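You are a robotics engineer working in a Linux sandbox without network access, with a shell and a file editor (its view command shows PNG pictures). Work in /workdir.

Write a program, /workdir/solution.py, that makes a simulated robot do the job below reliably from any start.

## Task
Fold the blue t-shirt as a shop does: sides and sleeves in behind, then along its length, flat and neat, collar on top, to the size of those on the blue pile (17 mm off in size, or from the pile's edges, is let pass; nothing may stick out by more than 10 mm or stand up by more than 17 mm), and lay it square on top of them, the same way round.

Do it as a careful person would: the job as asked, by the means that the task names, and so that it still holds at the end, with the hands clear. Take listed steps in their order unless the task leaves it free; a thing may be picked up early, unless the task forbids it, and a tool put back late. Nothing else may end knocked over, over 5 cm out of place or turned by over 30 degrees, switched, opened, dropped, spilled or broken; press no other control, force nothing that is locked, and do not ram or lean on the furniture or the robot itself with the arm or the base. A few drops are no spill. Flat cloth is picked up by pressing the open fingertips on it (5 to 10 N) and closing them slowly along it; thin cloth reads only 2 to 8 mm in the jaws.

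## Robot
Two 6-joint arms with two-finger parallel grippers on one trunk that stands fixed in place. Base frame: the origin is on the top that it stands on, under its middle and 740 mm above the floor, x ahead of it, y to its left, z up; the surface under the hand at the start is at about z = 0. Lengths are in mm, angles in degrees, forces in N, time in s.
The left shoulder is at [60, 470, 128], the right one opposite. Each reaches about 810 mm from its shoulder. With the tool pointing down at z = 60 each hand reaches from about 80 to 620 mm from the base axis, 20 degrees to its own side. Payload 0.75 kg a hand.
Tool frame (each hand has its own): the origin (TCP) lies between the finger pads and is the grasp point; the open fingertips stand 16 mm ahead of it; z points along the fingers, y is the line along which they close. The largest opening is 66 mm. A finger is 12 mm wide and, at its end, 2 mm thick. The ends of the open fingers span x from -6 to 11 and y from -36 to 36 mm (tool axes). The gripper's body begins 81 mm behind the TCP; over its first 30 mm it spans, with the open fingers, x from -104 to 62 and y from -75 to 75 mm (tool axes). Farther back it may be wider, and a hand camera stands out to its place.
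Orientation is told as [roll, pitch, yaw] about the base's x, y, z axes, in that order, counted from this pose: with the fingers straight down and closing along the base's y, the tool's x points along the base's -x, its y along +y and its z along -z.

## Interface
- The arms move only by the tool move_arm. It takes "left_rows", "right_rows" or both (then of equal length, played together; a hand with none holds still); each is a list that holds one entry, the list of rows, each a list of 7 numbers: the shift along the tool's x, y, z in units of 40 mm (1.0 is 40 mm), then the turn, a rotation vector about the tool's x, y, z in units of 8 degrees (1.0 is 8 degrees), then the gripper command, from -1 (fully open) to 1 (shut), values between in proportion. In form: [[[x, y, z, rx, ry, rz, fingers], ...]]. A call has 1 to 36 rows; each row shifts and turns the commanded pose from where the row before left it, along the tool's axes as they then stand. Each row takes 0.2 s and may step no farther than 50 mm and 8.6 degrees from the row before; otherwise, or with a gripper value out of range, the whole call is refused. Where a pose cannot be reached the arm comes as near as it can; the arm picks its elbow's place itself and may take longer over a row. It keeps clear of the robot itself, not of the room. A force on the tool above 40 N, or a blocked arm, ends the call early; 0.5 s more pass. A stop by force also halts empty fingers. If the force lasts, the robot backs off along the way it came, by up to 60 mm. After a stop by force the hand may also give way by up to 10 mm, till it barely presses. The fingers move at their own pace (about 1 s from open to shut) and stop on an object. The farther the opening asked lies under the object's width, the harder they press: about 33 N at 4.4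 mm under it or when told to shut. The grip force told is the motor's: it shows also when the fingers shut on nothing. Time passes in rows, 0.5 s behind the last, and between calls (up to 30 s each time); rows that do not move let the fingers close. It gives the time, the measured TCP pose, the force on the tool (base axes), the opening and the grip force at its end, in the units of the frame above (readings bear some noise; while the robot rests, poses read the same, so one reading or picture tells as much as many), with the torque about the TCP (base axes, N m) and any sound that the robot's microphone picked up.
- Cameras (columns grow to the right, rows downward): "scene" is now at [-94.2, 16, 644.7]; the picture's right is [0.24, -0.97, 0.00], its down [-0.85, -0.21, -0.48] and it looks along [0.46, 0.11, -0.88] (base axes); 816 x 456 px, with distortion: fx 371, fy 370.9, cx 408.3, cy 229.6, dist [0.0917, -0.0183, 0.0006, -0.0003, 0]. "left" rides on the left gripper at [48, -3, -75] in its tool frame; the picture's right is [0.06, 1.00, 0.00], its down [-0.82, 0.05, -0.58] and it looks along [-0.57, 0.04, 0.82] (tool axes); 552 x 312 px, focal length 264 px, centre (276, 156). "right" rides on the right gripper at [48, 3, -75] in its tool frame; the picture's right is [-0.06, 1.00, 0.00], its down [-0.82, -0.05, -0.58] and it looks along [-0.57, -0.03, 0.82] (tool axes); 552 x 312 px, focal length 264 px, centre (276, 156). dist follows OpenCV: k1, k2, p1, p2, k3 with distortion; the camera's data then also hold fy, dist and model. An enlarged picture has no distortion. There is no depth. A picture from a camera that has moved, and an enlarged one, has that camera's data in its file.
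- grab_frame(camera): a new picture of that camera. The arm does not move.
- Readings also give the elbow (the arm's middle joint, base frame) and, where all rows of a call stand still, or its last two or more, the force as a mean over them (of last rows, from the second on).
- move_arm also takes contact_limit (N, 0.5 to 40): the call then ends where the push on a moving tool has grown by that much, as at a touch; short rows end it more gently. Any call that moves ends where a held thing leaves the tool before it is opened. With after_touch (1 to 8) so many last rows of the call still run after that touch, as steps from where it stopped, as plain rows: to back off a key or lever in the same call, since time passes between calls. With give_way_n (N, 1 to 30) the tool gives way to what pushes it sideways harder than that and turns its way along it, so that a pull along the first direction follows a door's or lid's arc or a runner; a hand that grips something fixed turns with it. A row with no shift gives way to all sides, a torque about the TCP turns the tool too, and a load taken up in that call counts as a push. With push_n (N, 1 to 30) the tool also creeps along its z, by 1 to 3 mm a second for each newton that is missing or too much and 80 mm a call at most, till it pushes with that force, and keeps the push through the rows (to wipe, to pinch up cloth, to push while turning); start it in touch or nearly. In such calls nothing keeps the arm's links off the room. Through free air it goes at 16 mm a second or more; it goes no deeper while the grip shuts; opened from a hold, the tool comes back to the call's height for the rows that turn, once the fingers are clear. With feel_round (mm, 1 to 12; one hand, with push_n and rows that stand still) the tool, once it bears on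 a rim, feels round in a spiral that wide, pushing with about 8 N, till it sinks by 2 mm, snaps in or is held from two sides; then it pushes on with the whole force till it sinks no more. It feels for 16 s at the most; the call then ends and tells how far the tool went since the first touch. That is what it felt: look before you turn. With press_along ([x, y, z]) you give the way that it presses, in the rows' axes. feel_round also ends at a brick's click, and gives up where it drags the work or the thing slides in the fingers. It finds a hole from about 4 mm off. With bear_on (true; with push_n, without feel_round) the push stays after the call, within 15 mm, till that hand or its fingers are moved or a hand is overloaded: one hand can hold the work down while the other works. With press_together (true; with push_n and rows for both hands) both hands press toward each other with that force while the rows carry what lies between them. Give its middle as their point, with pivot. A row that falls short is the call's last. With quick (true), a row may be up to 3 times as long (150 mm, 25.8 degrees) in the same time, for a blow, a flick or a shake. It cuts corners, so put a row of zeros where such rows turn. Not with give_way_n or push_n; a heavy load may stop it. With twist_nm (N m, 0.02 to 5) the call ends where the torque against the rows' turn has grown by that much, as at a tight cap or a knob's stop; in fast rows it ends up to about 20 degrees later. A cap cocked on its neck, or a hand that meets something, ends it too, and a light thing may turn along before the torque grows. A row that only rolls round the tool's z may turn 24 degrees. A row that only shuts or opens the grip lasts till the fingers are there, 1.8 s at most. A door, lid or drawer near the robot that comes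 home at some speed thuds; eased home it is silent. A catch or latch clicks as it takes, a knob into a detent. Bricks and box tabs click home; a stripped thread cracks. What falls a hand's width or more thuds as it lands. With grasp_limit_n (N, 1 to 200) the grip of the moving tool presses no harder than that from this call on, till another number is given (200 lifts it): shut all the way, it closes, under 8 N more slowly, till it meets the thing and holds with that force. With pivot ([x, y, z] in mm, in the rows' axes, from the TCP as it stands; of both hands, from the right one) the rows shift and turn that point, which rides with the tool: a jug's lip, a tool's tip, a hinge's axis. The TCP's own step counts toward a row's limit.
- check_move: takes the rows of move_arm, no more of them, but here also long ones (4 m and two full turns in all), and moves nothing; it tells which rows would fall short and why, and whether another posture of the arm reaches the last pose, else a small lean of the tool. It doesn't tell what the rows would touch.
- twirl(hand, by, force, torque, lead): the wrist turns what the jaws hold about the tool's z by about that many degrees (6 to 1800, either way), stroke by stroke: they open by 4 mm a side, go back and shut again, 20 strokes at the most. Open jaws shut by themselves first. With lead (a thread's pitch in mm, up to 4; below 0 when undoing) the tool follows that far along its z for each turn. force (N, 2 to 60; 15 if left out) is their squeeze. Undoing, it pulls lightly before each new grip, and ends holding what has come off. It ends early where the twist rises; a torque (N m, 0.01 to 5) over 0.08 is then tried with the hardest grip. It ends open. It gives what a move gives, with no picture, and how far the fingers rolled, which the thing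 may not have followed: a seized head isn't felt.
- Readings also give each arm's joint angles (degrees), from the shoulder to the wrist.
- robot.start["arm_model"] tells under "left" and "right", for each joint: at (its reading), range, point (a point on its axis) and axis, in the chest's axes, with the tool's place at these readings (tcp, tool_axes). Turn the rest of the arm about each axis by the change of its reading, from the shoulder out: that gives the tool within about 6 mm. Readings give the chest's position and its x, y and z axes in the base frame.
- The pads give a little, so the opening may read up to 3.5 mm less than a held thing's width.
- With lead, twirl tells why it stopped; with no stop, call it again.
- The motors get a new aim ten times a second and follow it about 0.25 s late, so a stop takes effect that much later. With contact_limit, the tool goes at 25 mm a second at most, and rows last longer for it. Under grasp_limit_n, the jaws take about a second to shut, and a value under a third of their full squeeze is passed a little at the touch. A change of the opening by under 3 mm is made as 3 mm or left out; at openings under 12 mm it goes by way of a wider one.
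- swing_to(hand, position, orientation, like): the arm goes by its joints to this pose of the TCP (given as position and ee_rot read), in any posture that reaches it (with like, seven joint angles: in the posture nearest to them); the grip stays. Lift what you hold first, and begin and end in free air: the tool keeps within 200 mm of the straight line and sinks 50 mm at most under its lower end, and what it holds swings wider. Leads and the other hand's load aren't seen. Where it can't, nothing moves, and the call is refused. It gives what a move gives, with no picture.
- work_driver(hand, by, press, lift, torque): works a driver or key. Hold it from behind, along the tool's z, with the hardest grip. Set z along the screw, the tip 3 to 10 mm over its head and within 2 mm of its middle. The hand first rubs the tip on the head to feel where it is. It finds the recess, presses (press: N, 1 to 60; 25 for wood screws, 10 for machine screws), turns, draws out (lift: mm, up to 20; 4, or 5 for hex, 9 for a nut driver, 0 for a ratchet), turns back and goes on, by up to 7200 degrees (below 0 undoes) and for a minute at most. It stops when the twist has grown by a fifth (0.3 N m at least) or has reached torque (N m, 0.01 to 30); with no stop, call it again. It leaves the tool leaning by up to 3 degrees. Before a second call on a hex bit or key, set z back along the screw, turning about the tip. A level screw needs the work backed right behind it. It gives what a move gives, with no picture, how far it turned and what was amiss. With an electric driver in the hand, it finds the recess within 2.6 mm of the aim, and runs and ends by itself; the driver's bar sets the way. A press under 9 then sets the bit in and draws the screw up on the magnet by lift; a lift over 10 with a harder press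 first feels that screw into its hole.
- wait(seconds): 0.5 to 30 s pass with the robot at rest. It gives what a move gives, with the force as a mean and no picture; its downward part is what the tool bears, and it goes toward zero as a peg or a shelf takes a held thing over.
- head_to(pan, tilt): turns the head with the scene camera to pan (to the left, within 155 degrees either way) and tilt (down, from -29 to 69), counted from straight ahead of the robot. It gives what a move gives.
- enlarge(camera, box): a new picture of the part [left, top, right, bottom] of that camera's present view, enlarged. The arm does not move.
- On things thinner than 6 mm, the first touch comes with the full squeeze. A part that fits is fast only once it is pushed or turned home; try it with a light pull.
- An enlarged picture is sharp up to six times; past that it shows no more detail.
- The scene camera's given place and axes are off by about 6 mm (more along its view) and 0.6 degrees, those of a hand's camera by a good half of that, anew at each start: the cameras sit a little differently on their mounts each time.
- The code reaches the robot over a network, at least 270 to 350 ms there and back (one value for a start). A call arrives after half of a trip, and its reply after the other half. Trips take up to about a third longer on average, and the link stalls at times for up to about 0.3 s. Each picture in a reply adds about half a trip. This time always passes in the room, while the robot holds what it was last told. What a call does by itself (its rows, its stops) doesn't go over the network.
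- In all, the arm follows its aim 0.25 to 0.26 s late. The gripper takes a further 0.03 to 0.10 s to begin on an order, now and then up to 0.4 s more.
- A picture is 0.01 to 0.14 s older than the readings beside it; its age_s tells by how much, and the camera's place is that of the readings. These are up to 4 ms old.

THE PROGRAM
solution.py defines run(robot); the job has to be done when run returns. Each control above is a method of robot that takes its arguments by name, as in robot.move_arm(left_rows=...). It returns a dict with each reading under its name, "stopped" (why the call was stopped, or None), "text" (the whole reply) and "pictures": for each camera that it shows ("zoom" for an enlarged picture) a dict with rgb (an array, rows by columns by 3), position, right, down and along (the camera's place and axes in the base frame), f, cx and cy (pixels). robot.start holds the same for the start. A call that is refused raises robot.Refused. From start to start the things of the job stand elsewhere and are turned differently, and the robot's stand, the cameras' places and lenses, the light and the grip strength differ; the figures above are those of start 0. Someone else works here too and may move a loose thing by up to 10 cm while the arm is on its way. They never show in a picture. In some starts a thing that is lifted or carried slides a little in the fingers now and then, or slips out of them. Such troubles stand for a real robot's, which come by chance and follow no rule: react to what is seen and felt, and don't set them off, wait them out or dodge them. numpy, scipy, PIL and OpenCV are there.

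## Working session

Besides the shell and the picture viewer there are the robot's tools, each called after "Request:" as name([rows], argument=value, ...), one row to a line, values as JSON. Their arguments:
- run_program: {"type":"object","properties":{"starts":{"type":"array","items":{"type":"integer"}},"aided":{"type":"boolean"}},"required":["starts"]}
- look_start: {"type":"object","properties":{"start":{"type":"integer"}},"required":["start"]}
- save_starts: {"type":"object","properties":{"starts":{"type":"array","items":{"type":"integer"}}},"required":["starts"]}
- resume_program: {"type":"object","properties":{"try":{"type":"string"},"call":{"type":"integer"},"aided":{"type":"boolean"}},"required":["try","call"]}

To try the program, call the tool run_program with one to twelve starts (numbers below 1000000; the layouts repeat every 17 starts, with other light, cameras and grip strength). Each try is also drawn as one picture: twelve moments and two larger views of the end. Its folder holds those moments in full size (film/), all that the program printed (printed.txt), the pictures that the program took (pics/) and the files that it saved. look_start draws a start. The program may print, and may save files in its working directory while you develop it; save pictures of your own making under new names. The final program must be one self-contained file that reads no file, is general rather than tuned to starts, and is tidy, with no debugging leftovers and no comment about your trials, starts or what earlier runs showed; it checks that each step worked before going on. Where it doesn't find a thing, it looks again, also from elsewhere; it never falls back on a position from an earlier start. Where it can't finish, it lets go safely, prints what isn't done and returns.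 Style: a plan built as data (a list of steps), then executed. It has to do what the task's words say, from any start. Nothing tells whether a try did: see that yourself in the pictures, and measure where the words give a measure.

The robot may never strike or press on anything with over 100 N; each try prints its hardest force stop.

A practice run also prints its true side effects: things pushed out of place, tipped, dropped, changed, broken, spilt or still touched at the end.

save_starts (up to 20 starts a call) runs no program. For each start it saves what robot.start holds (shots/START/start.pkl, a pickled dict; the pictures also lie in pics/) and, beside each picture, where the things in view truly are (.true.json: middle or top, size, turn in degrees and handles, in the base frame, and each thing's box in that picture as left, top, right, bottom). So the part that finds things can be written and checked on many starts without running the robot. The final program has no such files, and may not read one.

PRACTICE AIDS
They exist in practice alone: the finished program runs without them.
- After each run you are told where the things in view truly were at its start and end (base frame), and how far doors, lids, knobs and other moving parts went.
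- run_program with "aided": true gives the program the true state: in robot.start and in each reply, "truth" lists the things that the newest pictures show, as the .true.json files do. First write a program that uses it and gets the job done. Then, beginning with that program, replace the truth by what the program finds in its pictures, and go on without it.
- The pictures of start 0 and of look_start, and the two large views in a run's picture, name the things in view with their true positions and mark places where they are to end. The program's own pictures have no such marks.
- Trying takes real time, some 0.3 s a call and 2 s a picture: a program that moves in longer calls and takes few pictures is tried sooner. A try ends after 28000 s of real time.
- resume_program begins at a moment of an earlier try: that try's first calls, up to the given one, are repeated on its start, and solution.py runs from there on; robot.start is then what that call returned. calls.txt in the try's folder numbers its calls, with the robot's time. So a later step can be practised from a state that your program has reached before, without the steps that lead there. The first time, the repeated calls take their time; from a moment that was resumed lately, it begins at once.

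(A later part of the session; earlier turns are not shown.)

View /tmp/t.png

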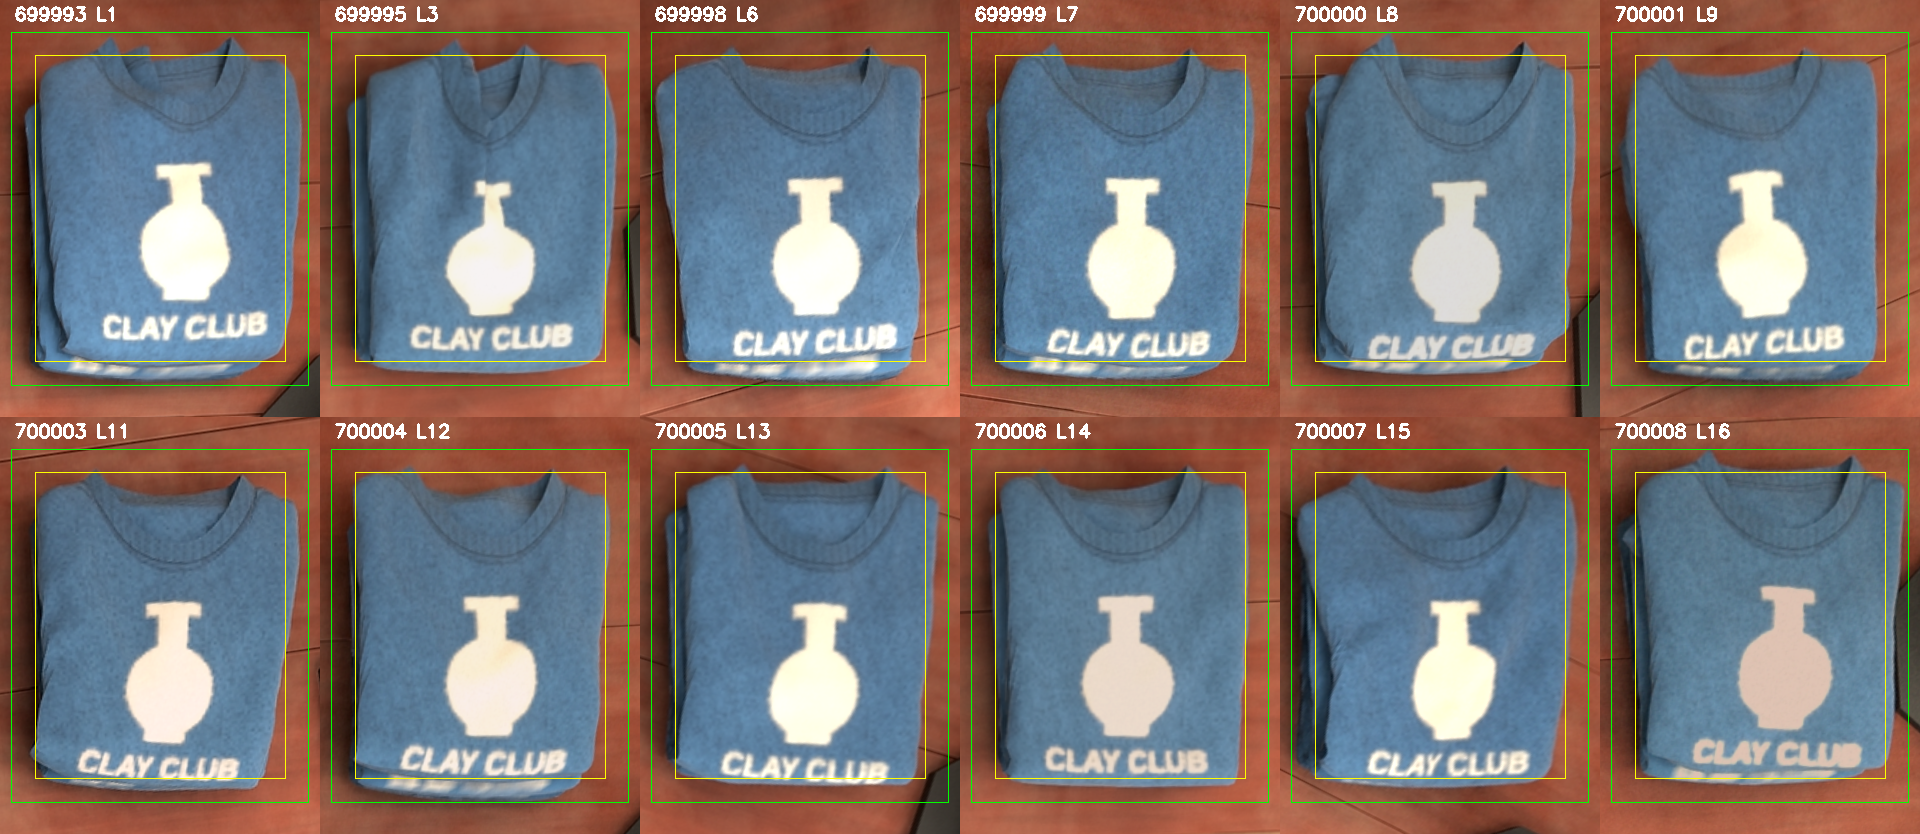

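```bash
cd /workdir; ls; cmp solution.py dev/final_v3.py && echo same; wc solution.py; ls -d */ ; cat dev/judge.py | head -80
```

```text
build.sh
dev
log.txt
pics
runs
shots
solution.py
src
start0
same
 1013  5795 48066 solution.py
dev/
pics/
runs/
shots/
src/
start0/
"""judge.py RUN [start:x,y,turn ...] : last zoom in the TRUE pile frame; camera fitted to the true open shirt"""
import sys,glob,json,numpy as np,cv2,importlib.util
from PIL import Image
sp=importlib.util.spec_from_file_location('sol','/workdir/dev/final_v1.py'); S=importlib.util.module_from_spec(sp); sp.loader.exec_module(S)
def data(f):
    j=json.load(open(f[:-4]+'.json')); j['rgb']=np.array(Image.open(f).convert('RGB')); return j
moved={int(a.split(':')[0]):eval(a.split(':')[1]) for a in sys.argv[2:]}; ims=[]; c=.72
for d in sorted(glob.glob('/workdir/runs/%s_*'%sys.argv[1])):
    n=int(d.split('start')[-1]); tr=json.load(open(f'/workdir/shots/{n%17}/pics/000_scene.true.json'))['things']
    sh=[t for t in tr if t['name']=='blue t-shirt'][0]; oc=np.array(sh['own_corners'])[:,:2]; hem=(oc[0]+oc[1])/2; T=S.Frame(hem,S.bearing(np.array(sh['neck'][:2])-hem))
    P=[t for t in tr if t['name'].startswith('folded') and t['centre'][2]>25]
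    PILE=[(136,-213,18),(253,-287,-2),(182,-240,7),(108,-236,-4),(192,-231,1),(168,-257,-24),(214,-211,-16),(250,-201,8),(169,-247,-2),(201,-236,-23),(212,-159,14),(134,-231,-8),(263,-305,-24),(160,-218,18),(89,-184,-2),(246,-283,27),(72,-223,18)]
    F=S.Frame(moved[n][:2],moved[n][2]+90) if n in moved else S.Frame(PILE[n%17][:2],PILE[n%17][2])
    zs=sorted(glob.glob(d+'/pics/*_zoom.png')); z=data(zs[0]); p=S.TopView(S.Picture(z),T,(-30,480),(-290,290),2,1.5).patches()[0]; fix=S.scene_fix(S.Picture(z),p,T,2)
    last=S.Picture(data(zs[-1]),fix); v=S.TopView(last,F,(-150,150),(-115,115),55,c); e=F.local(S.TopView(last,F,(-190,230),(-180,180),55,1.).patches()[0].edge)
    l,r=S.side_edges(e,np.arange(-80,71,5.)); near=np.median(e[(e[:,0]<0)&(abs(e[:,1])<60),0]); far=e[(e[:,0]>0)&(abs(e[:,1])<70),0]
    print(n,'L%-2d'%(n%17),'near %+.0f far %+.0f..%+.0f | left %+.0f..%+.0f right %+.0f..%+.0f'%(near,np.median(far),far.max(),l.min(),l.max(),r.max(),r.min()))
    im=np.clip(v.rgb*1.1,0,255).astype('u1'); px=lambda s_,t_:(int((t_+115)/c),int((s_+150)/c))
    cv2.rectangle(im,px(-110,-90),px(110,90),(255,255,0),1); cv2.rectangle(im,px(-127,-107),px(127,107),(0,255,0),1)
    im=im[::-1,::-1].copy(); cv2.putText(im,f"{n} L{n%17}",(14,20),0,.6,(255,255,255),2); ims.append(im)
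while len(ims)%6: ims.append(ims[0]*0)
Image.fromarray(np.vstack([np.hstack(ims[i:i+6]) for i in range(0,len(ims),6)])).save('/tmp/t.png')
```

```bash
cd /workdir; sed -n 1,420p solution.py
```

```text
"""Folds the blue t-shirt and lays it square on the blue pile.

Both hands pinch the line of one side fold, hang the shirt up by it and lay it down over its own sides, which leaves
a strip, face up. They then pinch the strip across its middle and drape it on the pile with the collar half on top.
PLAN, at the end, lists the steps. Lengths are in mm and angles in degrees.
"""
from collections import namedtuple
from contextlib import suppress
from functools import cached_property

import cv2
import numpy as np
from scipy.spatial import cKDTree

UP = np.array([0.0, 0.0, 1.0])
LEVEL = np.array([1.0, 1.0, 0.0])


class Trouble(Exception):
    """A step has not worked."""


def require(condition, trouble):
    if not condition:
        raise Trouble(trouble)


# ---------------------------------------------------------------- geometry

def rotation(degrees):
    return cv2.Rodrigues(np.radians(np.asarray(degrees, float)))[0]


def about(axis, degrees):
    return rotation(np.eye(3)['xyz'.index(axis)] * degrees)


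def turn_between(a, b):
    """The rotation vector, in a's own axes, that takes axes a to axes b."""
    return np.degrees(cv2.Rodrigues(a.T @ b)[0].ravel())


def heading(angle):
    return np.array([np.cos(np.radians(angle)), np.sin(np.radians(angle)), 0.0])


def bearing(vector):
    return float(np.degrees(np.arctan2(vector[1], vector[0])))


def wrap(angle):
    return (angle + 180) % 360 - 180


class Frame:
    """A place on the table: s runs toward the collar, t to its left."""

    def __init__(self, origin, yaw):
        self.origin = np.array([origin[0], origin[1], 0.0])
        self.yaw = float(wrap(yaw))
        self.along, self.across = heading(yaw), heading(yaw + 90)

    def at(self, s, t, z=0.0):
        return self.origin + s * self.along + t * self.across + z * UP

    def local(self, points):
        return (np.asarray(points)[..., :2] - self.origin[:2]) @ np.array([self.along[:2], self.across[:2]]).T

    def moved(self, s=0.0, t=0.0, turn=0.0):
        return Frame(self.at(s, t), self.yaw + turn)


BASE = Frame((0, 0), 0)


class Outline:
    """A closed polygon that tells how far points lie off it."""

    def __init__(self, corners):
        points, normals = [], []
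        for a, b in zip(corners, np.roll(corners, -1, axis=0)):
            length = max(np.linalg.norm(b - a), 1e-6)
            count = int(length / 2) + 1
            points.append(a + (np.arange(count)[:, None] + 0.5) / count * (b - a))
            normals.append(np.tile([a[1] - b[1], b[0] - a[0]], (count, 1)) / length)
        self.points, self.normals = np.vstack(points), np.vstack(normals)
        self.tree = cKDTree(self.points)

    def distance(self, points):
        return self.tree.query(points)[0]

    def fit(self, place, spread, noise=1.0, rounds=12, worth=40):
        """The numbers x, each about spread in size, for which the points place(x) lie on the outline.

        All the points together count as much as worth independent ones."""
        spread = np.asarray(spread, float)
        x = np.zeros(len(spread))
        for tolerance in np.geomspace(20, 2, rounds):
            points = place(x * spread)
            distance, nearest = self.tree.query(points)
            normal = self.normals[nearest]
            weight = 1 / noise / np.hypot(1, distance / noise / tolerance) ** 2
            miss = ((points - self.points[nearest]) * normal).sum(1) * weight
            slope = np.array([((place((x + 0.01 * e) * spread) - points) * normal).sum(1) * weight / 0.01
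                              for e in np.eye(len(x))])
            share = min(1.0, worth / len(points))
            x -= np.linalg.solve(share * slope @ slope.T + np.eye(len(x)), share * slope @ miss + x)
        return x * spread


# ---------------------------------------------------------------- vision

HALF_SHIRT = [(0, 167), (262, 167), (248, 204), (338, 258), (397, 165), (417, 120), (436, 68), (450, 54), (438, 30)]
SHIRT = np.array(HALF_SHIRT + [(434, 0)] + [(s, -t) for s, t in HALF_SHIRT[::-1]], float)
WOOD = np.array([136, 73, 53], np.float32)


class Picture:
    """A picture with its camera; fix shifts and turns the camera, in its own axes."""

    def __init__(self, data, fix=np.zeros(6)):
        self.data = data
        axes = np.array([data['right'], data['down'], data['along']], float).T
        self.position = np.asarray(data['position'], float) + axes @ fix[:3]
        self.axes = axes @ rotation(fix[3:])
        self.focal = np.array([data['f'], data.get('fy') or data['f']], float)
        self.centre = np.array([data['cx'], data['cy']], float)

    @cached_property
    def rgb(self):
        """The colours, scaled so that the wooden top looks the same under any cast and brightness."""
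        rgb = np.ascontiguousarray(self.data['rgb'], np.float32)
        few = rgb[::4, ::4]
        wood = few[(few[..., 1] < 0.68 * few[..., 0]) & (few[..., 0] > 50)]
        return rgb * WOOD / np.median(wood, axis=0) if len(wood) > 300 else rgb

    def project(self, points):
        ray = (points - self.position) @ self.axes
        flat = ray[..., :2] / np.maximum(ray[..., 2:], 1e-3)
        if self.data.get('dist') is not None:
            k1, k2 = self.data['dist'][:2]
            r2 = np.minimum((flat ** 2).sum(-1, keepdims=True), 4.0)
            flat = flat * (1 + r2 * (k1 + r2 * k2))
        return self.centre + self.focal * flat

    def rays(self, pixels):
        """For a picture without distortion."""
        return np.c_[(pixels - self.centre) / self.focal, np.ones(len(pixels))] @ self.axes.T


def meet_plane(position, rays, z):
    return position[:2] + rays[:, :2] * (z - position[2]) / np.minimum(rays[:, 2:], -1e-3)


def grown(mask, pixels):
    size = 2 * max(1, int(round(pixels))) + 1
    return cv2.dilate(mask.astype(np.uint8), np.ones((size, size), np.uint8)) > 0


def smooth(rgb, blur):
    return cv2.GaussianBlur(rgb, (0, 0), blur)


def blueness(rgb):
    return (rgb[..., 2] - rgb[..., 0]) / (rgb[..., 2] + rgb[..., 0] + 20)


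def colours(rgb, blur=0.8):
    """Masks of blue cloth, of the cream print on it and of the wooden top."""
    rgb = smooth(rgb, blur)
    red, green, tint = rgb[..., 0], rgb[..., 1], blueness(rgb)
    deep = ~grown(tint < 0.1, 1)
    cloth = (tint > -0.08) & grown(deep, 3)
    wood = (tint < -0.2) & (green < 0.75 * red)
    level = np.median(green[deep]) if deep.any() else 255
    return cloth, (red > 1.25 * level) & (green > 0.85 * red), wood


class TopView:
    """A picture redrawn as seen from straight above a level plane; rows run along s, columns along t."""

    def __init__(self, picture, frame, span_s, span_t, z, cell):
        self.frame, self.cell, self.window = frame, cell, (frame, span_s, span_t, z, cell)
        self.s, self.t = np.arange(*span_s, cell), np.arange(*span_t, cell)
        pixels = picture.project(frame.at(self.s[:, None, None], self.t[None, :, None], z))
        self.rgb = cv2.remap(picture.rgb, pixels.astype(np.float32), None, cv2.INTER_LINEAR)
        self.cloth, self.print, self.wood = colours(self.rgb)

    def points(self, rows, cols):
        return self.frame.at(self.s[0] + self.cell * rows[:, None], self.t[0] + self.cell * cols[:, None])[:, :2]

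    def patches(self, least=12000):
        """The pieces of blue cloth, largest first."""
        mask = self.cloth | (self.print & grown(self.cloth, 12 / self.cell))
        mask = ~grown(~grown(mask, 1), 1)
        contours = cv2.findContours(mask.astype(np.uint8), cv2.RETR_EXTERNAL, cv2.CHAIN_APPROX_NONE)[0]
        found = [Patch(self, c) for c in contours if cv2.contourArea(c) * self.cell ** 2 > least]
        return sorted(found, key=lambda patch: -patch.area)


class Patch:
    """A piece of blue cloth: its points, those of its print, and its edge (free where wood lies beside it)."""

    def __init__(self, view, contour):
        mask = cv2.drawContours(np.zeros(view.cloth.shape, np.uint8), [contour], -1, 1, -1) > 0
        cols, rows = contour[:, 0].T
        self.window, self.inside = view.window, ~grown(~mask, 4 / view.cell)
        self.area = mask.sum() * view.cell ** 2
        self.body = view.points(*np.nonzero(mask))
        self.print = view.points(*np.nonzero(mask & view.print))
        self.centre = self.body.mean(0)
        self.edge = view.points(rows, cols)
        self.free = grown(view.wood, 6 / view.cell)[rows, cols]
        cols, rows = cv2.approxPolyDP(contour, 1.0, True)[:, 0].T
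        self.corners = view.points(rows, cols)


def fit_shape(points, shape, frame, rounds=12):
    """Moves frame till the points lie on shape; gives it and the mean miss."""
    middle = shape.points.mean(0)

    def moved(x):
        return frame.moved(*(middle + x[:2]), x[2]).moved(*-middle)

    found = moved(shape.fit(lambda x: moved(x).local(points), (60, 60, 20), rounds=rounds))
    return found, float(np.minimum(shape.distance(found.local(points)), 30).mean())


def fit_open_shirt(patch):
    shape, points = Outline(SHIRT), patch.edge[patch.free]
    tries = [fit_shape(points[::10], shape, Frame(patch.centre, yaw).moved(-227), 8) for yaw in range(0, 360, 30)]
    return fit_shape(points[::3], shape, min(tries, key=lambda fit: fit[1])[0])


def scene_fix(picture, patch, frame, z):
    """The shift and turn of the scene camera that give the open shirt its true shape."""
    edge = patch.edge[patch.free][::3]
    rays = (np.c_[edge, np.full(len(edge), z)] - picture.position) @ picture.axes

    def place(fix):
        fixed = Picture(picture.data, fix)
        return frame.local(meet_plane(fixed.position, rays @ fixed.axes.T, z))

    return Outline(SHIRT).fit(place, (5, 5, 9, 0.6, 0.6, 0.6), noise=0.7)


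def cloth_edge(rgb):
    """The places in a picture, finer than a pixel, where blue cloth meets the wooden top."""
    cloth, _, wood = colours(rgb, 1.0)
    level, near = blueness(smooth(rgb, 1.0)) + 0.03, (grown(wood, 3) & grown(cloth, 2))[:-1, :-1]
    found = []
    for step, beside in (((0, 1), level[1:, :-1]), ((1, 0), level[:-1, 1:])):
        rows, cols = np.nonzero(near & (level[:-1, :-1] * beside < 0))
        share = level[rows, cols] / (level[rows, cols] - beside[rows, cols])
        found.append(np.c_[cols, rows] + np.outer(share, step))
    return np.vstack(found)


def line_through(x, y):
    """Slope and offset of a line that ignores stray points."""
    require(len(x) > 5, 'too little of an edge is seen')
    weight = np.ones(len(x))
    for _ in range(6):
        slope, offset = np.polyfit(x, y, 1, w=weight)
        weight = 1 / np.hypot(1, (y - slope * x - offset) / 2)
    return float(slope), float(offset)


def side_edges(edge, stations):
    """The t of an outline's left and of its right side at each s of the stations."""
    cuts = [edge[abs(edge[:, 0] - s) < 3, 1] for s in stations]
    require(cuts and all(len(cut) for cut in cuts), 'the cloth is shorter than it should be')
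    return np.array([cut.max() for cut in cuts]), np.array([cut.min() for cut in cuts])


class Panel:
    """A shirt with its sides folded in. Its frame lies at the middle of the end without the collar."""

    def __init__(self, patch, yaw):
        frame = Frame(patch.centre, yaw)
        for _ in range(3):
            edge = frame.local(patch.edge)
            stations = np.arange(edge[:, 0].min() + 25, edge[:, 0].max() - 40, 6.0)
            left, right = side_edges(edge, stations)
            slope, offset = line_through(stations, (left + right) / 2)
            frame = frame.moved(0, offset, np.degrees(np.arctan(slope)))
        edge = frame.local(patch.edge)
        self.width = float(np.median(left - right))
        near = edge[(edge[:, 0] < 0) & (abs(edge[:, 1]) < 0.35 * self.width)]
        start = line_through(near[:, 1], near[:, 0])[1]
        self.patch, self.frame, self.length = patch, frame.moved(start), edge[:, 0].max() - start


class Packet:
    """How a folded shirt lies on the pile: how far ahead, and how far to the left at its collar end and at its fold."""

    def __init__(self, patch, pile):
        self.turn = wrap(collar_bearing(patch) - pile.yaw)
        edge, marks = pile.local(patch.edge), pile.local(patch.print)
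        below = np.percentile(marks[:, 0], 99.5) - marks[:, 0]
        top, middle = marks[abs(below - 14) < 16], marks[abs(below - 62) < 23]
        require(len(top) and len(middle), 'the print is not seen whole')
        axis = np.polyfit(*np.transpose([top.mean(0), middle.mean(0)]), 1)
        # The outline may be the pile's and the print may be off the middle, so both count.
        self.collar_left, self.fold_left = (
            (np.polyval(axis, s) + np.mean(side_edges(edge, s + np.arange(-9, 10, 3)))) / 2 for s in (65, -75))
        self.far_edge = float(np.median(edge[(edge[:, 0] > 0) & (abs(edge[:, 1]) < 70), 0]))
        self.reach = abs(edge).max(0)


def collar_bearing(patch):
    """The way from the lettering, which is the widest part of a shirt's print, up the print's line of symmetry."""
    require(len(patch.print) > 500, 'the print is not seen')
    spread = patch.print - patch.print.mean(0)
    yaws = np.arange(0, 180, 2)
    cells = set(map(tuple, np.round(spread / 4).astype(int)))
    mirrored = []
    for yaw in yaws:
        across = heading(yaw + 90)[:2]
        image = spread[::7] - 2 * np.outer(spread[::7] @ across, across)
        mirrored.append(sum(cell in cells for cell in map(tuple, np.round(image / 4).astype(int))))
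    yaw = yaws[np.argmax(mirrored)]
    s, t = Frame((0, 0), yaw).local(spread).T
    return float(yaw if np.median(s[abs(t) >= np.percentile(abs(t), 92)]) < 0 else yaw - 180)


# ---------------------------------------------------------------- arms

HANDS = ('left', 'right')
SIDE = {'left': 1, 'right': -1}
DOWN = np.diag([-1.0, 1.0, -1.0])
FINGERTIP, WRIST_TO_TIP, UPPER_ARM, FOREARM = 16.0, 215.7, 305.9, 300.0
SHOULDER = {hand: np.array([60.0, 470.0 * SIDE[hand], 128.0]) for hand in HANDS}

Pose = namedtuple('Pose', 'tip axes')


def pointing(yaw, lean=0.0, sway=0.0):
    """Tool axes: fingers down, closing across yaw, leant to point along yaw, swayed to point to its left."""
    return about('z', yaw) @ about('x', sway) @ about('y', -lean) @ DOWN


def between(a, b, share):
    return Pose(a.tip + share * (b.tip - a.tip), a.axes @ rotation(share * turn_between(a.axes, b.axes)))


def shifted(pose, by):
    return Pose(pose.tip + by, pose.axes)


def raised(pose, height):
    return shifted(pose, height * UP)


def effort(a, b, step):
    """How many rows the way from pose a to pose b takes."""
    return max(np.linalg.norm(b.tip - a.tip) / step, np.linalg.norm(turn_between(a.axes, b.axes)) / 7.5, 1e-4)


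def tool_directions():
    a, b = (grid.ravel() for grid in np.meshgrid(*[np.arange(-100, 100.1, 2.5)] * 2))
    tilt = np.hypot(a, b)
    scale = np.sin(np.radians(tilt)) / np.maximum(tilt, 1e-9)
    return np.c_[a * scale, b * scale, -np.cos(np.radians(tilt))][tilt <= 100]


DIRECTIONS = tool_directions()


def arm_angles(wrist):
    """The arm's bearing and the upper arm's and forearm's angles from upright; wrist counts from the shoulder."""
    x, y, z = wrist.T
    span = np.clip(np.linalg.norm(wrist, axis=-1), 60, 605)
    lift = np.arccos((UPPER_ARM ** 2 + span ** 2 - FOREARM ** 2) / (2 * UPPER_ARM * span))
    upper = np.arctan2(np.hypot(x, y), z) - lift
    lower = upper + np.pi - np.arccos((UPPER_ARM ** 2 + FOREARM ** 2 - span ** 2) / (2 * UPPER_ARM * FOREARM))
    return np.arctan2(y, x), upper, lower


class Arm:
    """The geometry of one arm; offsets tells how far its joints truly stand off their readings."""

    def __init__(self, hand, offsets=np.zeros(6)):
        self.side, self.shoulder, self.offsets = SIDE[hand], SHOULDER[hand], offsets

    def joints(self, pose):
        swing, upper, lower = np.degrees(arm_angles(pose.tip - WRIST_TO_TIP * pose.axes[:, 2] - self.shoulder))
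        wrist = (about('z', swing) @ about('y', lower)).T @ pose.axes
        roll, twist = bearing(wrist[:, 2]), bearing(wrist[2] * (-1, 1, 1))
        return np.array([swing, upper, lower - upper, roll, np.degrees(np.arccos(np.clip(wrist[2, 2], -1, 1))), twist])

    def forward(self, joints):
        swing, upper, elbow, roll, bend, twist = joints
        first = about('z', swing) @ about('y', upper)
        second = first @ about('y', elbow)
        axes = second @ about('z', roll) @ about('y', bend) @ about('z', twist)
        return Pose(self.shoulder + UPPER_ARM * first[:, 2] + FOREARM * second[:, 2] + WRIST_TO_TIP * axes[:, 2], axes)

    def bent(self, pose, by):
        joints = self.joints(pose)
        before, after = self.forward(joints), self.forward(joints + by)
        return Pose(pose.tip + after.tip - before.tip, after.axes)

    def truly(self, read):
        return self.bent(read, self.offsets)

    def as_read(self, pose):
        return self.bent(pose, -self.offsets)

    def slack(self, tip, directions):
        """Room to spare, in mm, with the tool along each direction; below 0 the arm cannot get there."""
        wrist = tip - directions * WRIST_TO_TIP - self.shoulder
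        out, stretch = np.hypot(wrist[:, 0], wrist[:, 1]), np.linalg.norm(wrist, axis=1)
        swing, upper, lower = arm_angles(wrist)
        forward = np.cos(swing) * directions[:, 0] + np.sin(swing) * directions[:, 1]
        bend = np.degrees(np.arccos(np.clip(np.sin(lower) * forward + np.cos(lower) * directions[:, 2], -1, 1)))
        droop = np.degrees(np.arctan2(forward, directions[:, 2]) % (2 * np.pi) - lower)
        swing, upper = np.degrees(swing) - self.offsets[0], np.degrees(upper) - self.offsets[1]
        return np.min([595 - stretch, stretch - 170, out - 120, 3 * (120 - bend), 2 * (droop - 10), 5 * (79 - upper),
                       np.radians(74.5 + self.side * swing) * out], axis=0)
```

Request:
run_program(starts=[700009,700010,700011,700012,700013,700014,700017,700019,700021,700025])

```text
start 700009: the program ran to its end; ended at 253 s after 114 calls; force stops 0; side effects: none; picture: runs/037_start700009/film.png
truly, at the start (base frame, mm): blue t-shirt middle [290.0, 169.0, 2.0], its own corners (two of the hem, then the upper outer ends) [[40.0, 306.0, 2.0], [80.0, -24.0, 2.0], [434.0, -68.0, 3.0], [374.0, 433.0, 3.0]], the middle of its top edge [491.0, 193.0, 2.0], 100% lying open; folded blue t-shirt middle [136.0, -213.0, 31.0], turned -72.0 degrees; folded blue t-shirt middle [150.0, -214.0, 10.0], turned -74.0 degrees
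truly, at the end (base frame, mm): blue t-shirt middle [132.0, -213.0, 53.0], its own corners (two of the hem, then the upper outer ends) [[225.0, -191.0, 54.0], [227.0, -187.0, 47.0], [158.0, -141.0, 59.0], [182.0, -264.0, 54.0]], the middle of its top edge [241.0, -191.0, 45.0], 26% lying open; folded blue t-shirt middle [136.0, -213.0, 31.0], turned -71.0 degrees; folded blue t-shirt middle [150.0, -214.0, 10.0], turned -74.0 degrees
The shirt lies folded and square on the pile.

start 700010: the program ran to its end; ended at 261 s after 125 calls; force stops 0; side effects: none; picture: runs/037_start700010/film.png
truly, at the start (base frame, mm): blue t-shirt middle [291.0, 87.0, 2.0], its own corners (two of the hem, then the upper outer ends) [[37.0, 216.0, 2.0], [87.0, -113.0, 2.0], [443.0, -145.0, 3.0], [366.0, 354.0, 3.0]], the middle of its top edge [492.0, 118.0, 2.0], 100% lying open; folded blue t-shirt middle [253.0, -287.0, 31.0], turned -92.0 degrees; folded blue t-shirt middle [263.0, -297.0, 10.0], turned -94.0 degrees
truly, at the end (base frame, mm): blue t-shirt middle [248.0, -286.0, 54.0], its own corners (two of the hem, then the upper outer ends) [[347.0, -294.0, 46.0], [340.0, -310.0, 47.0], [295.0, -218.0, 57.0], [285.0, -331.0, 51.0]], the middle of its top edge [357.0, -289.0, 47.0], 26% lying open; folded blue t-shirt middle [252.0, -287.0, 31.0], turned -92.0 degrees; folded blue t-shirt middle [263.0, -297.0, 10.0], turned -94.0 degrees
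The shirt lies folded and square on the pile.

start 700011: the program ran to its end; ended at 251 s after 118 calls; force stops 0; side effects: none; picture: runs/037_start700011/film.png
truly, at the start (base frame, mm): blue t-shirt middle [279.0, 216.0, 2.0], its own corners (two of the hem, then the upper outer ends) [[16.0, 328.0, 2.0], [90.0, 3.0, 2.0], [446.0, -5.0, 3.0], [335.0, 488.0, 3.0]], the middle of its top edge [477.0, 261.0, 2.0], 100% lying open; folded blue t-shirt middle [182.0, -240.0, 31.0], turned -83.0 degrees; folded blue t-shirt middle [196.0, -242.0, 10.0], turned -86.0 degrees
truly, at the end (base frame, mm): blue t-shirt middle [177.0, -238.0, 52.0], its own corners (two of the hem, then the upper outer ends) [[269.0, -201.0, 49.0], [283.0, -250.0, 49.0], [235.0, -181.0, 57.0], [225.0, -282.0, 51.0]], the middle of its top edge [285.0, -227.0, 45.0], 27% lying open; folded blue t-shirt middle [182.0, -240.0, 31.0], turned -83.0 degrees; folded blue t-shirt middle [196.0, -242.0, 10.0], turned -86.0 degrees
The shirt lies folded and square on the pile.

start 700012: the program ran to its end; ended at 262 s after 119 calls; force stops 0; side effects: none; picture: runs/037_start700012/film.png
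truly, at the start (base frame, mm): blue t-shirt middle [299.0, 110.0, 2.0], its own corners (two of the hem, then the upper outer ends) [[81.0, 295.0, 2.0], [55.0, -37.0, 2.0], [394.0, -150.0, 3.0], [433.0, 353.0, 3.0]], the middle of its top edge [501.0, 95.0, 2.0], 100% lying open; folded blue t-shirt middle [108.0, -236.0, 31.0], turned -94.0 degrees; folded blue t-shirt middle [117.0, -249.0, 10.0], turned -97.0 degrees
truly, at the end (base frame, mm): blue t-shirt middle [95.0, -230.0, 53.0], its own corners (two of the hem, then the upper outer ends) [[196.0, -230.0, 52.0], [195.0, -255.0, 48.0], [147.0, -174.0, 62.0], [132.0, -276.0, 51.0]], the middle of its top edge [208.0, -242.0, 48.0], 26% lying open; folded blue t-shirt middle [108.0, -236.0, 31.0], turned -94.0 degrees; folded blue t-shirt middle [117.0, -249.0, 10.0], turned -97.0 degrees
The shirt lies folded and square on the pile.

start 700013: the program ran to its end; ended at 257 s after 122 calls; force stops 0; side effects: none; picture: runs/037_start700013/film.png
truly, at the start (base frame, mm): blue t-shirt middle [276.0, 220.0, 2.0], its own corners (two of the hem, then the upper outer ends) [[2.0, 301.0, 2.0], [112.0, -14.0, 2.0], [467.0, 20.0, 3.0], [301.0, 496.0, 3.0]], the middle of its top edge [467.0, 287.0, 2.0], 100% lying open; folded blue t-shirt middle [192.0, -231.0, 31.0], turned -89.0 degrees; folded blue t-shirt middle [203.0, -239.0, 10.0], turned -92.0 degrees
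truly, at the end (base frame, mm): blue t-shirt middle [192.0, -229.0, 53.0], its own corners (two of the hem, then the upper outer ends) [[286.0, -218.0, 48.0], [264.0, -245.0, 57.0], [245.0, -164.0, 58.0], [226.0, -284.0, 52.0]], the middle of its top edge [305.0, -223.0, 43.0], 26% lying open; folded blue t-shirt middle [192.0, -231.0, 31.0], turned -89.0 degrees; folded blue t-shirt middle [203.0, -239.0, 10.0], turned -92.0 degrees
The shirt lies folded and square on the pile.

start 700014: the program ran to its end; ended at 307 s after 142 calls; force stops 0; side effects: none; picture: runs/037_start700014/film.png
truly, at the start (base frame, mm): blue t-shirt middle [277.0, 122.0, 2.0], its own corners (two of the hem, then the upper outer ends) [[9.0, 220.0, 2.0], [98.0, -101.0, 2.0], [455.0, -91.0, 3.0], [320.0, 395.0, 3.0]], the middle of its top edge [472.0, 176.0, 2.0], 100% lying open; folded blue t-shirt middle [168.0, -257.0, 31.0], turned -114.0 degrees; folded blue t-shirt middle [173.0, -264.0, 10.0], turned -117.0 degrees
truly, at the end (base frame, mm): blue t-shirt middle [159.0, -253.0, 53.0], its own corners (two of the hem, then the upper outer ends) [[236.0, -296.0, 52.0], [223.0, -318.0, 55.0], [230.0, -225.0, 65.0], [179.0, -314.0, 52.0]], the middle of its top edge [253.0, -307.0, 43.0], 27% lying open; folded blue t-shirt middle [168.0, -257.0, 31.0], turned -114.0 degrees; folded blue t-shirt middle [173.0, -264.0, 10.0], turned -117.0 degrees
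The shirt lies folded and square on the pile.

start 700017: the program ran to its end; ended at 265 s after 119 calls; force stops 0; side effects: none; picture: runs/037_start700017/film.png
truly, at the start (base frame, mm): blue t-shirt middle [306.0, 121.0, 2.0], its own corners (two of the hem, then the upper outer ends) [[73.0, 286.0, 2.0], [76.0, -47.0, 2.0], [423.0, -130.0, 3.0], [419.0, 374.0, 3.0]], the middle of its top edge [509.0, 123.0, 2.0], 100% lying open; folded blue t-shirt middle [169.0, -247.0, 31.0], turned -92.0 degrees; folded blue t-shirt middle [180.0, -257.0, 10.0], turned -94.0 degrees
truly, at the end (base frame, mm): blue t-shirt middle [163.0, -244.0, 54.0], its own corners (two of the hem, then the upper outer ends) [[253.0, -225.0, 58.0], [238.0, -258.0, 53.0], [207.0, -192.0, 57.0], [187.0, -293.0, 51.0]], the middle of its top edge [276.0, -244.0, 43.0], 26% lying open; folded blue t-shirt middle [169.0, -247.0, 31.0], turned -92.0 degrees; folded blue t-shirt middle [180.0, -257.0, 10.0], turned -94.0 degrees
The shirt lies folded and square on the pile.

start 700019: the program ran to its end; ended at 253 s after 122 calls; force stops 0; side effects: none; picture: runs/037_start700019/film.png
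truly, at the start (base frame, mm): blue t-shirt middle [284.0, 219.0, 2.0], its own corners (two of the hem, then the upper outer ends) [[12.0, 307.0, 2.0], [114.0, -10.0, 2.0], [470.0, 14.0, 3.0], [316.0, 494.0, 3.0]], the middle of its top edge [477.0, 281.0, 2.0], 100% lying open; folded blue t-shirt middle [212.0, -159.0, 31.0], turned -76.0 degrees; folded blue t-shirt middle [226.0, -158.0, 10.0], turned -79.0 degrees
truly, at the end (base frame, mm): blue t-shirt middle [215.0, -160.0, 53.0], its own corners (two of the hem, then the upper outer ends) [[305.0, -126.0, 49.0], [325.0, -167.0, 47.0], [244.0, -88.0, 63.0], [259.0, -205.0, 51.0]], the middle of its top edge [318.0, -132.0, 44.0], 26% lying open; folded blue t-shirt middle [212.0, -159.0, 31.0], turned -76.0 degrees; folded blue t-shirt middle [226.0, -158.0, 10.0], turned -79.0 degrees
The shirt lies folded and square on the pile.

start 700021: the program ran to its end; ended at 293 s after 137 calls; force stops 0; side effects: none; picture: runs/037_start700021/film.png
truly, at the start (base frame, mm): blue t-shirt middle [271.0, 131.0, 2.0], its own corners (two of the hem, then the upper outer ends) [[1.0, 222.0, 2.0], [99.0, -96.0, 2.0], [455.0, -77.0, 3.0], [305.0, 405.0, 2.0]], the middle of its top edge [465.0, 190.0, 2.0], 100% lying open; folded blue t-shirt middle [263.0, -305.0, 31.0], turned -114.0 degrees; folded blue t-shirt middle [268.0, -311.0, 10.0], turned -117.0 degrees
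truly, at the end (base frame, mm): blue t-shirt middle [262.0, -276.0, 53.0], its own corners (two of the hem, then the upper outer ends) [[372.0, -260.0, 49.0], [360.0, -291.0, 48.0], [313.0, -220.0, 59.0], [276.0, -349.0, 47.0]], the middle of its top edge [371.0, -265.0, 55.0], 26% lying open; folded blue t-shirt middle [273.0, -276.0, 31.0], turned -93.0 degrees; folded blue t-shirt middle [283.0, -287.0, 10.0], turned -96.0 degrees
The shirt lies folded and square on the pile.

start 700025: the program ran to its end; ended at 338 s after 155 calls; force stops 0; side effects: none; picture: runs/037_start700025/film.png
truly, at the start (base frame, mm): blue t-shirt middle [248.0, 188.0, 2.0], its own corners (two of the hem, then the upper outer ends) [[-29.0, 258.0, 2.0], [94.0, -52.0, 2.0], [447.0, -4.0, 3.0], [261.0, 465.0, 3.0]], the middle of its top edge [436.0, 263.0, 2.0], 100% lying open; folded blue t-shirt middle [72.0, -223.0, 31.0], turned -72.0 degrees; folded blue t-shirt middle [85.0, -224.0, 10.0], turned -74.0 degrees
truly, at the end (base frame, mm): blue t-shirt middle [72.0, -237.0, 53.0], its own corners (two of the hem, then the upper outer ends) [[168.0, -211.0, 46.0], [157.0, -255.0, 52.0], [114.0, -166.0, 57.0], [124.0, -286.0, 53.0]], the middle of its top edge [186.0, -223.0, 43.0], 27% lying open; folded blue t-shirt middle [78.0, -245.0, 31.0], turned -89.0 degrees; folded blue t-shirt middle [91.0, -243.0, 10.0], turned -87.0 degrees
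The shirt lies folded and square on the pile.
```

```bash
cd /workdir; python3 dev/judge.py 037 700021:273,-276,-93 700025:78,-245,-89; ls runs/037_start700012 runs/037_start700012/film
```

```text
700009 L0  near -111 far +107..+119 | left +91..+98 right -85..-98
700010 L1  near -124 far +106..+117 | left +91..+99 right -88..-93
700011 L2  near -118 far +103..+117 | left +91..+98 right -86..-97
700012 L3  near -116 far +97..+107 | left +89..+103 right -79..-96
700013 L4  near -116 far +109..+120 | left +89..+94 right -85..-94
700014 L5  near -122 far +100..+111 | left +88..+93 right -81..-105
700017 L8  near -115 far +104..+119 | left +90..+96 right -84..-87
700019 L10 near -116 far +107..+125 | left +89..+94 right -91..-98
700021 L12 near -125 far +100..+113 | left +91..+96 right -86..-92
700025 L16 near -114 far +109..+121 | left +90..+109 right -79..-93
runs/037_start700012:
calls.txt
film
film.png
pics
printed.txt
solution.py

runs/037_start700012/film:
00_0s.png
01_19s.png
02_38s.png
03_56s.png
04_75s.png
05_98s.png
06_109s.png
07_129s.png
08_158s.png
09_187s.png
10_232s.png
11_262s.png
```

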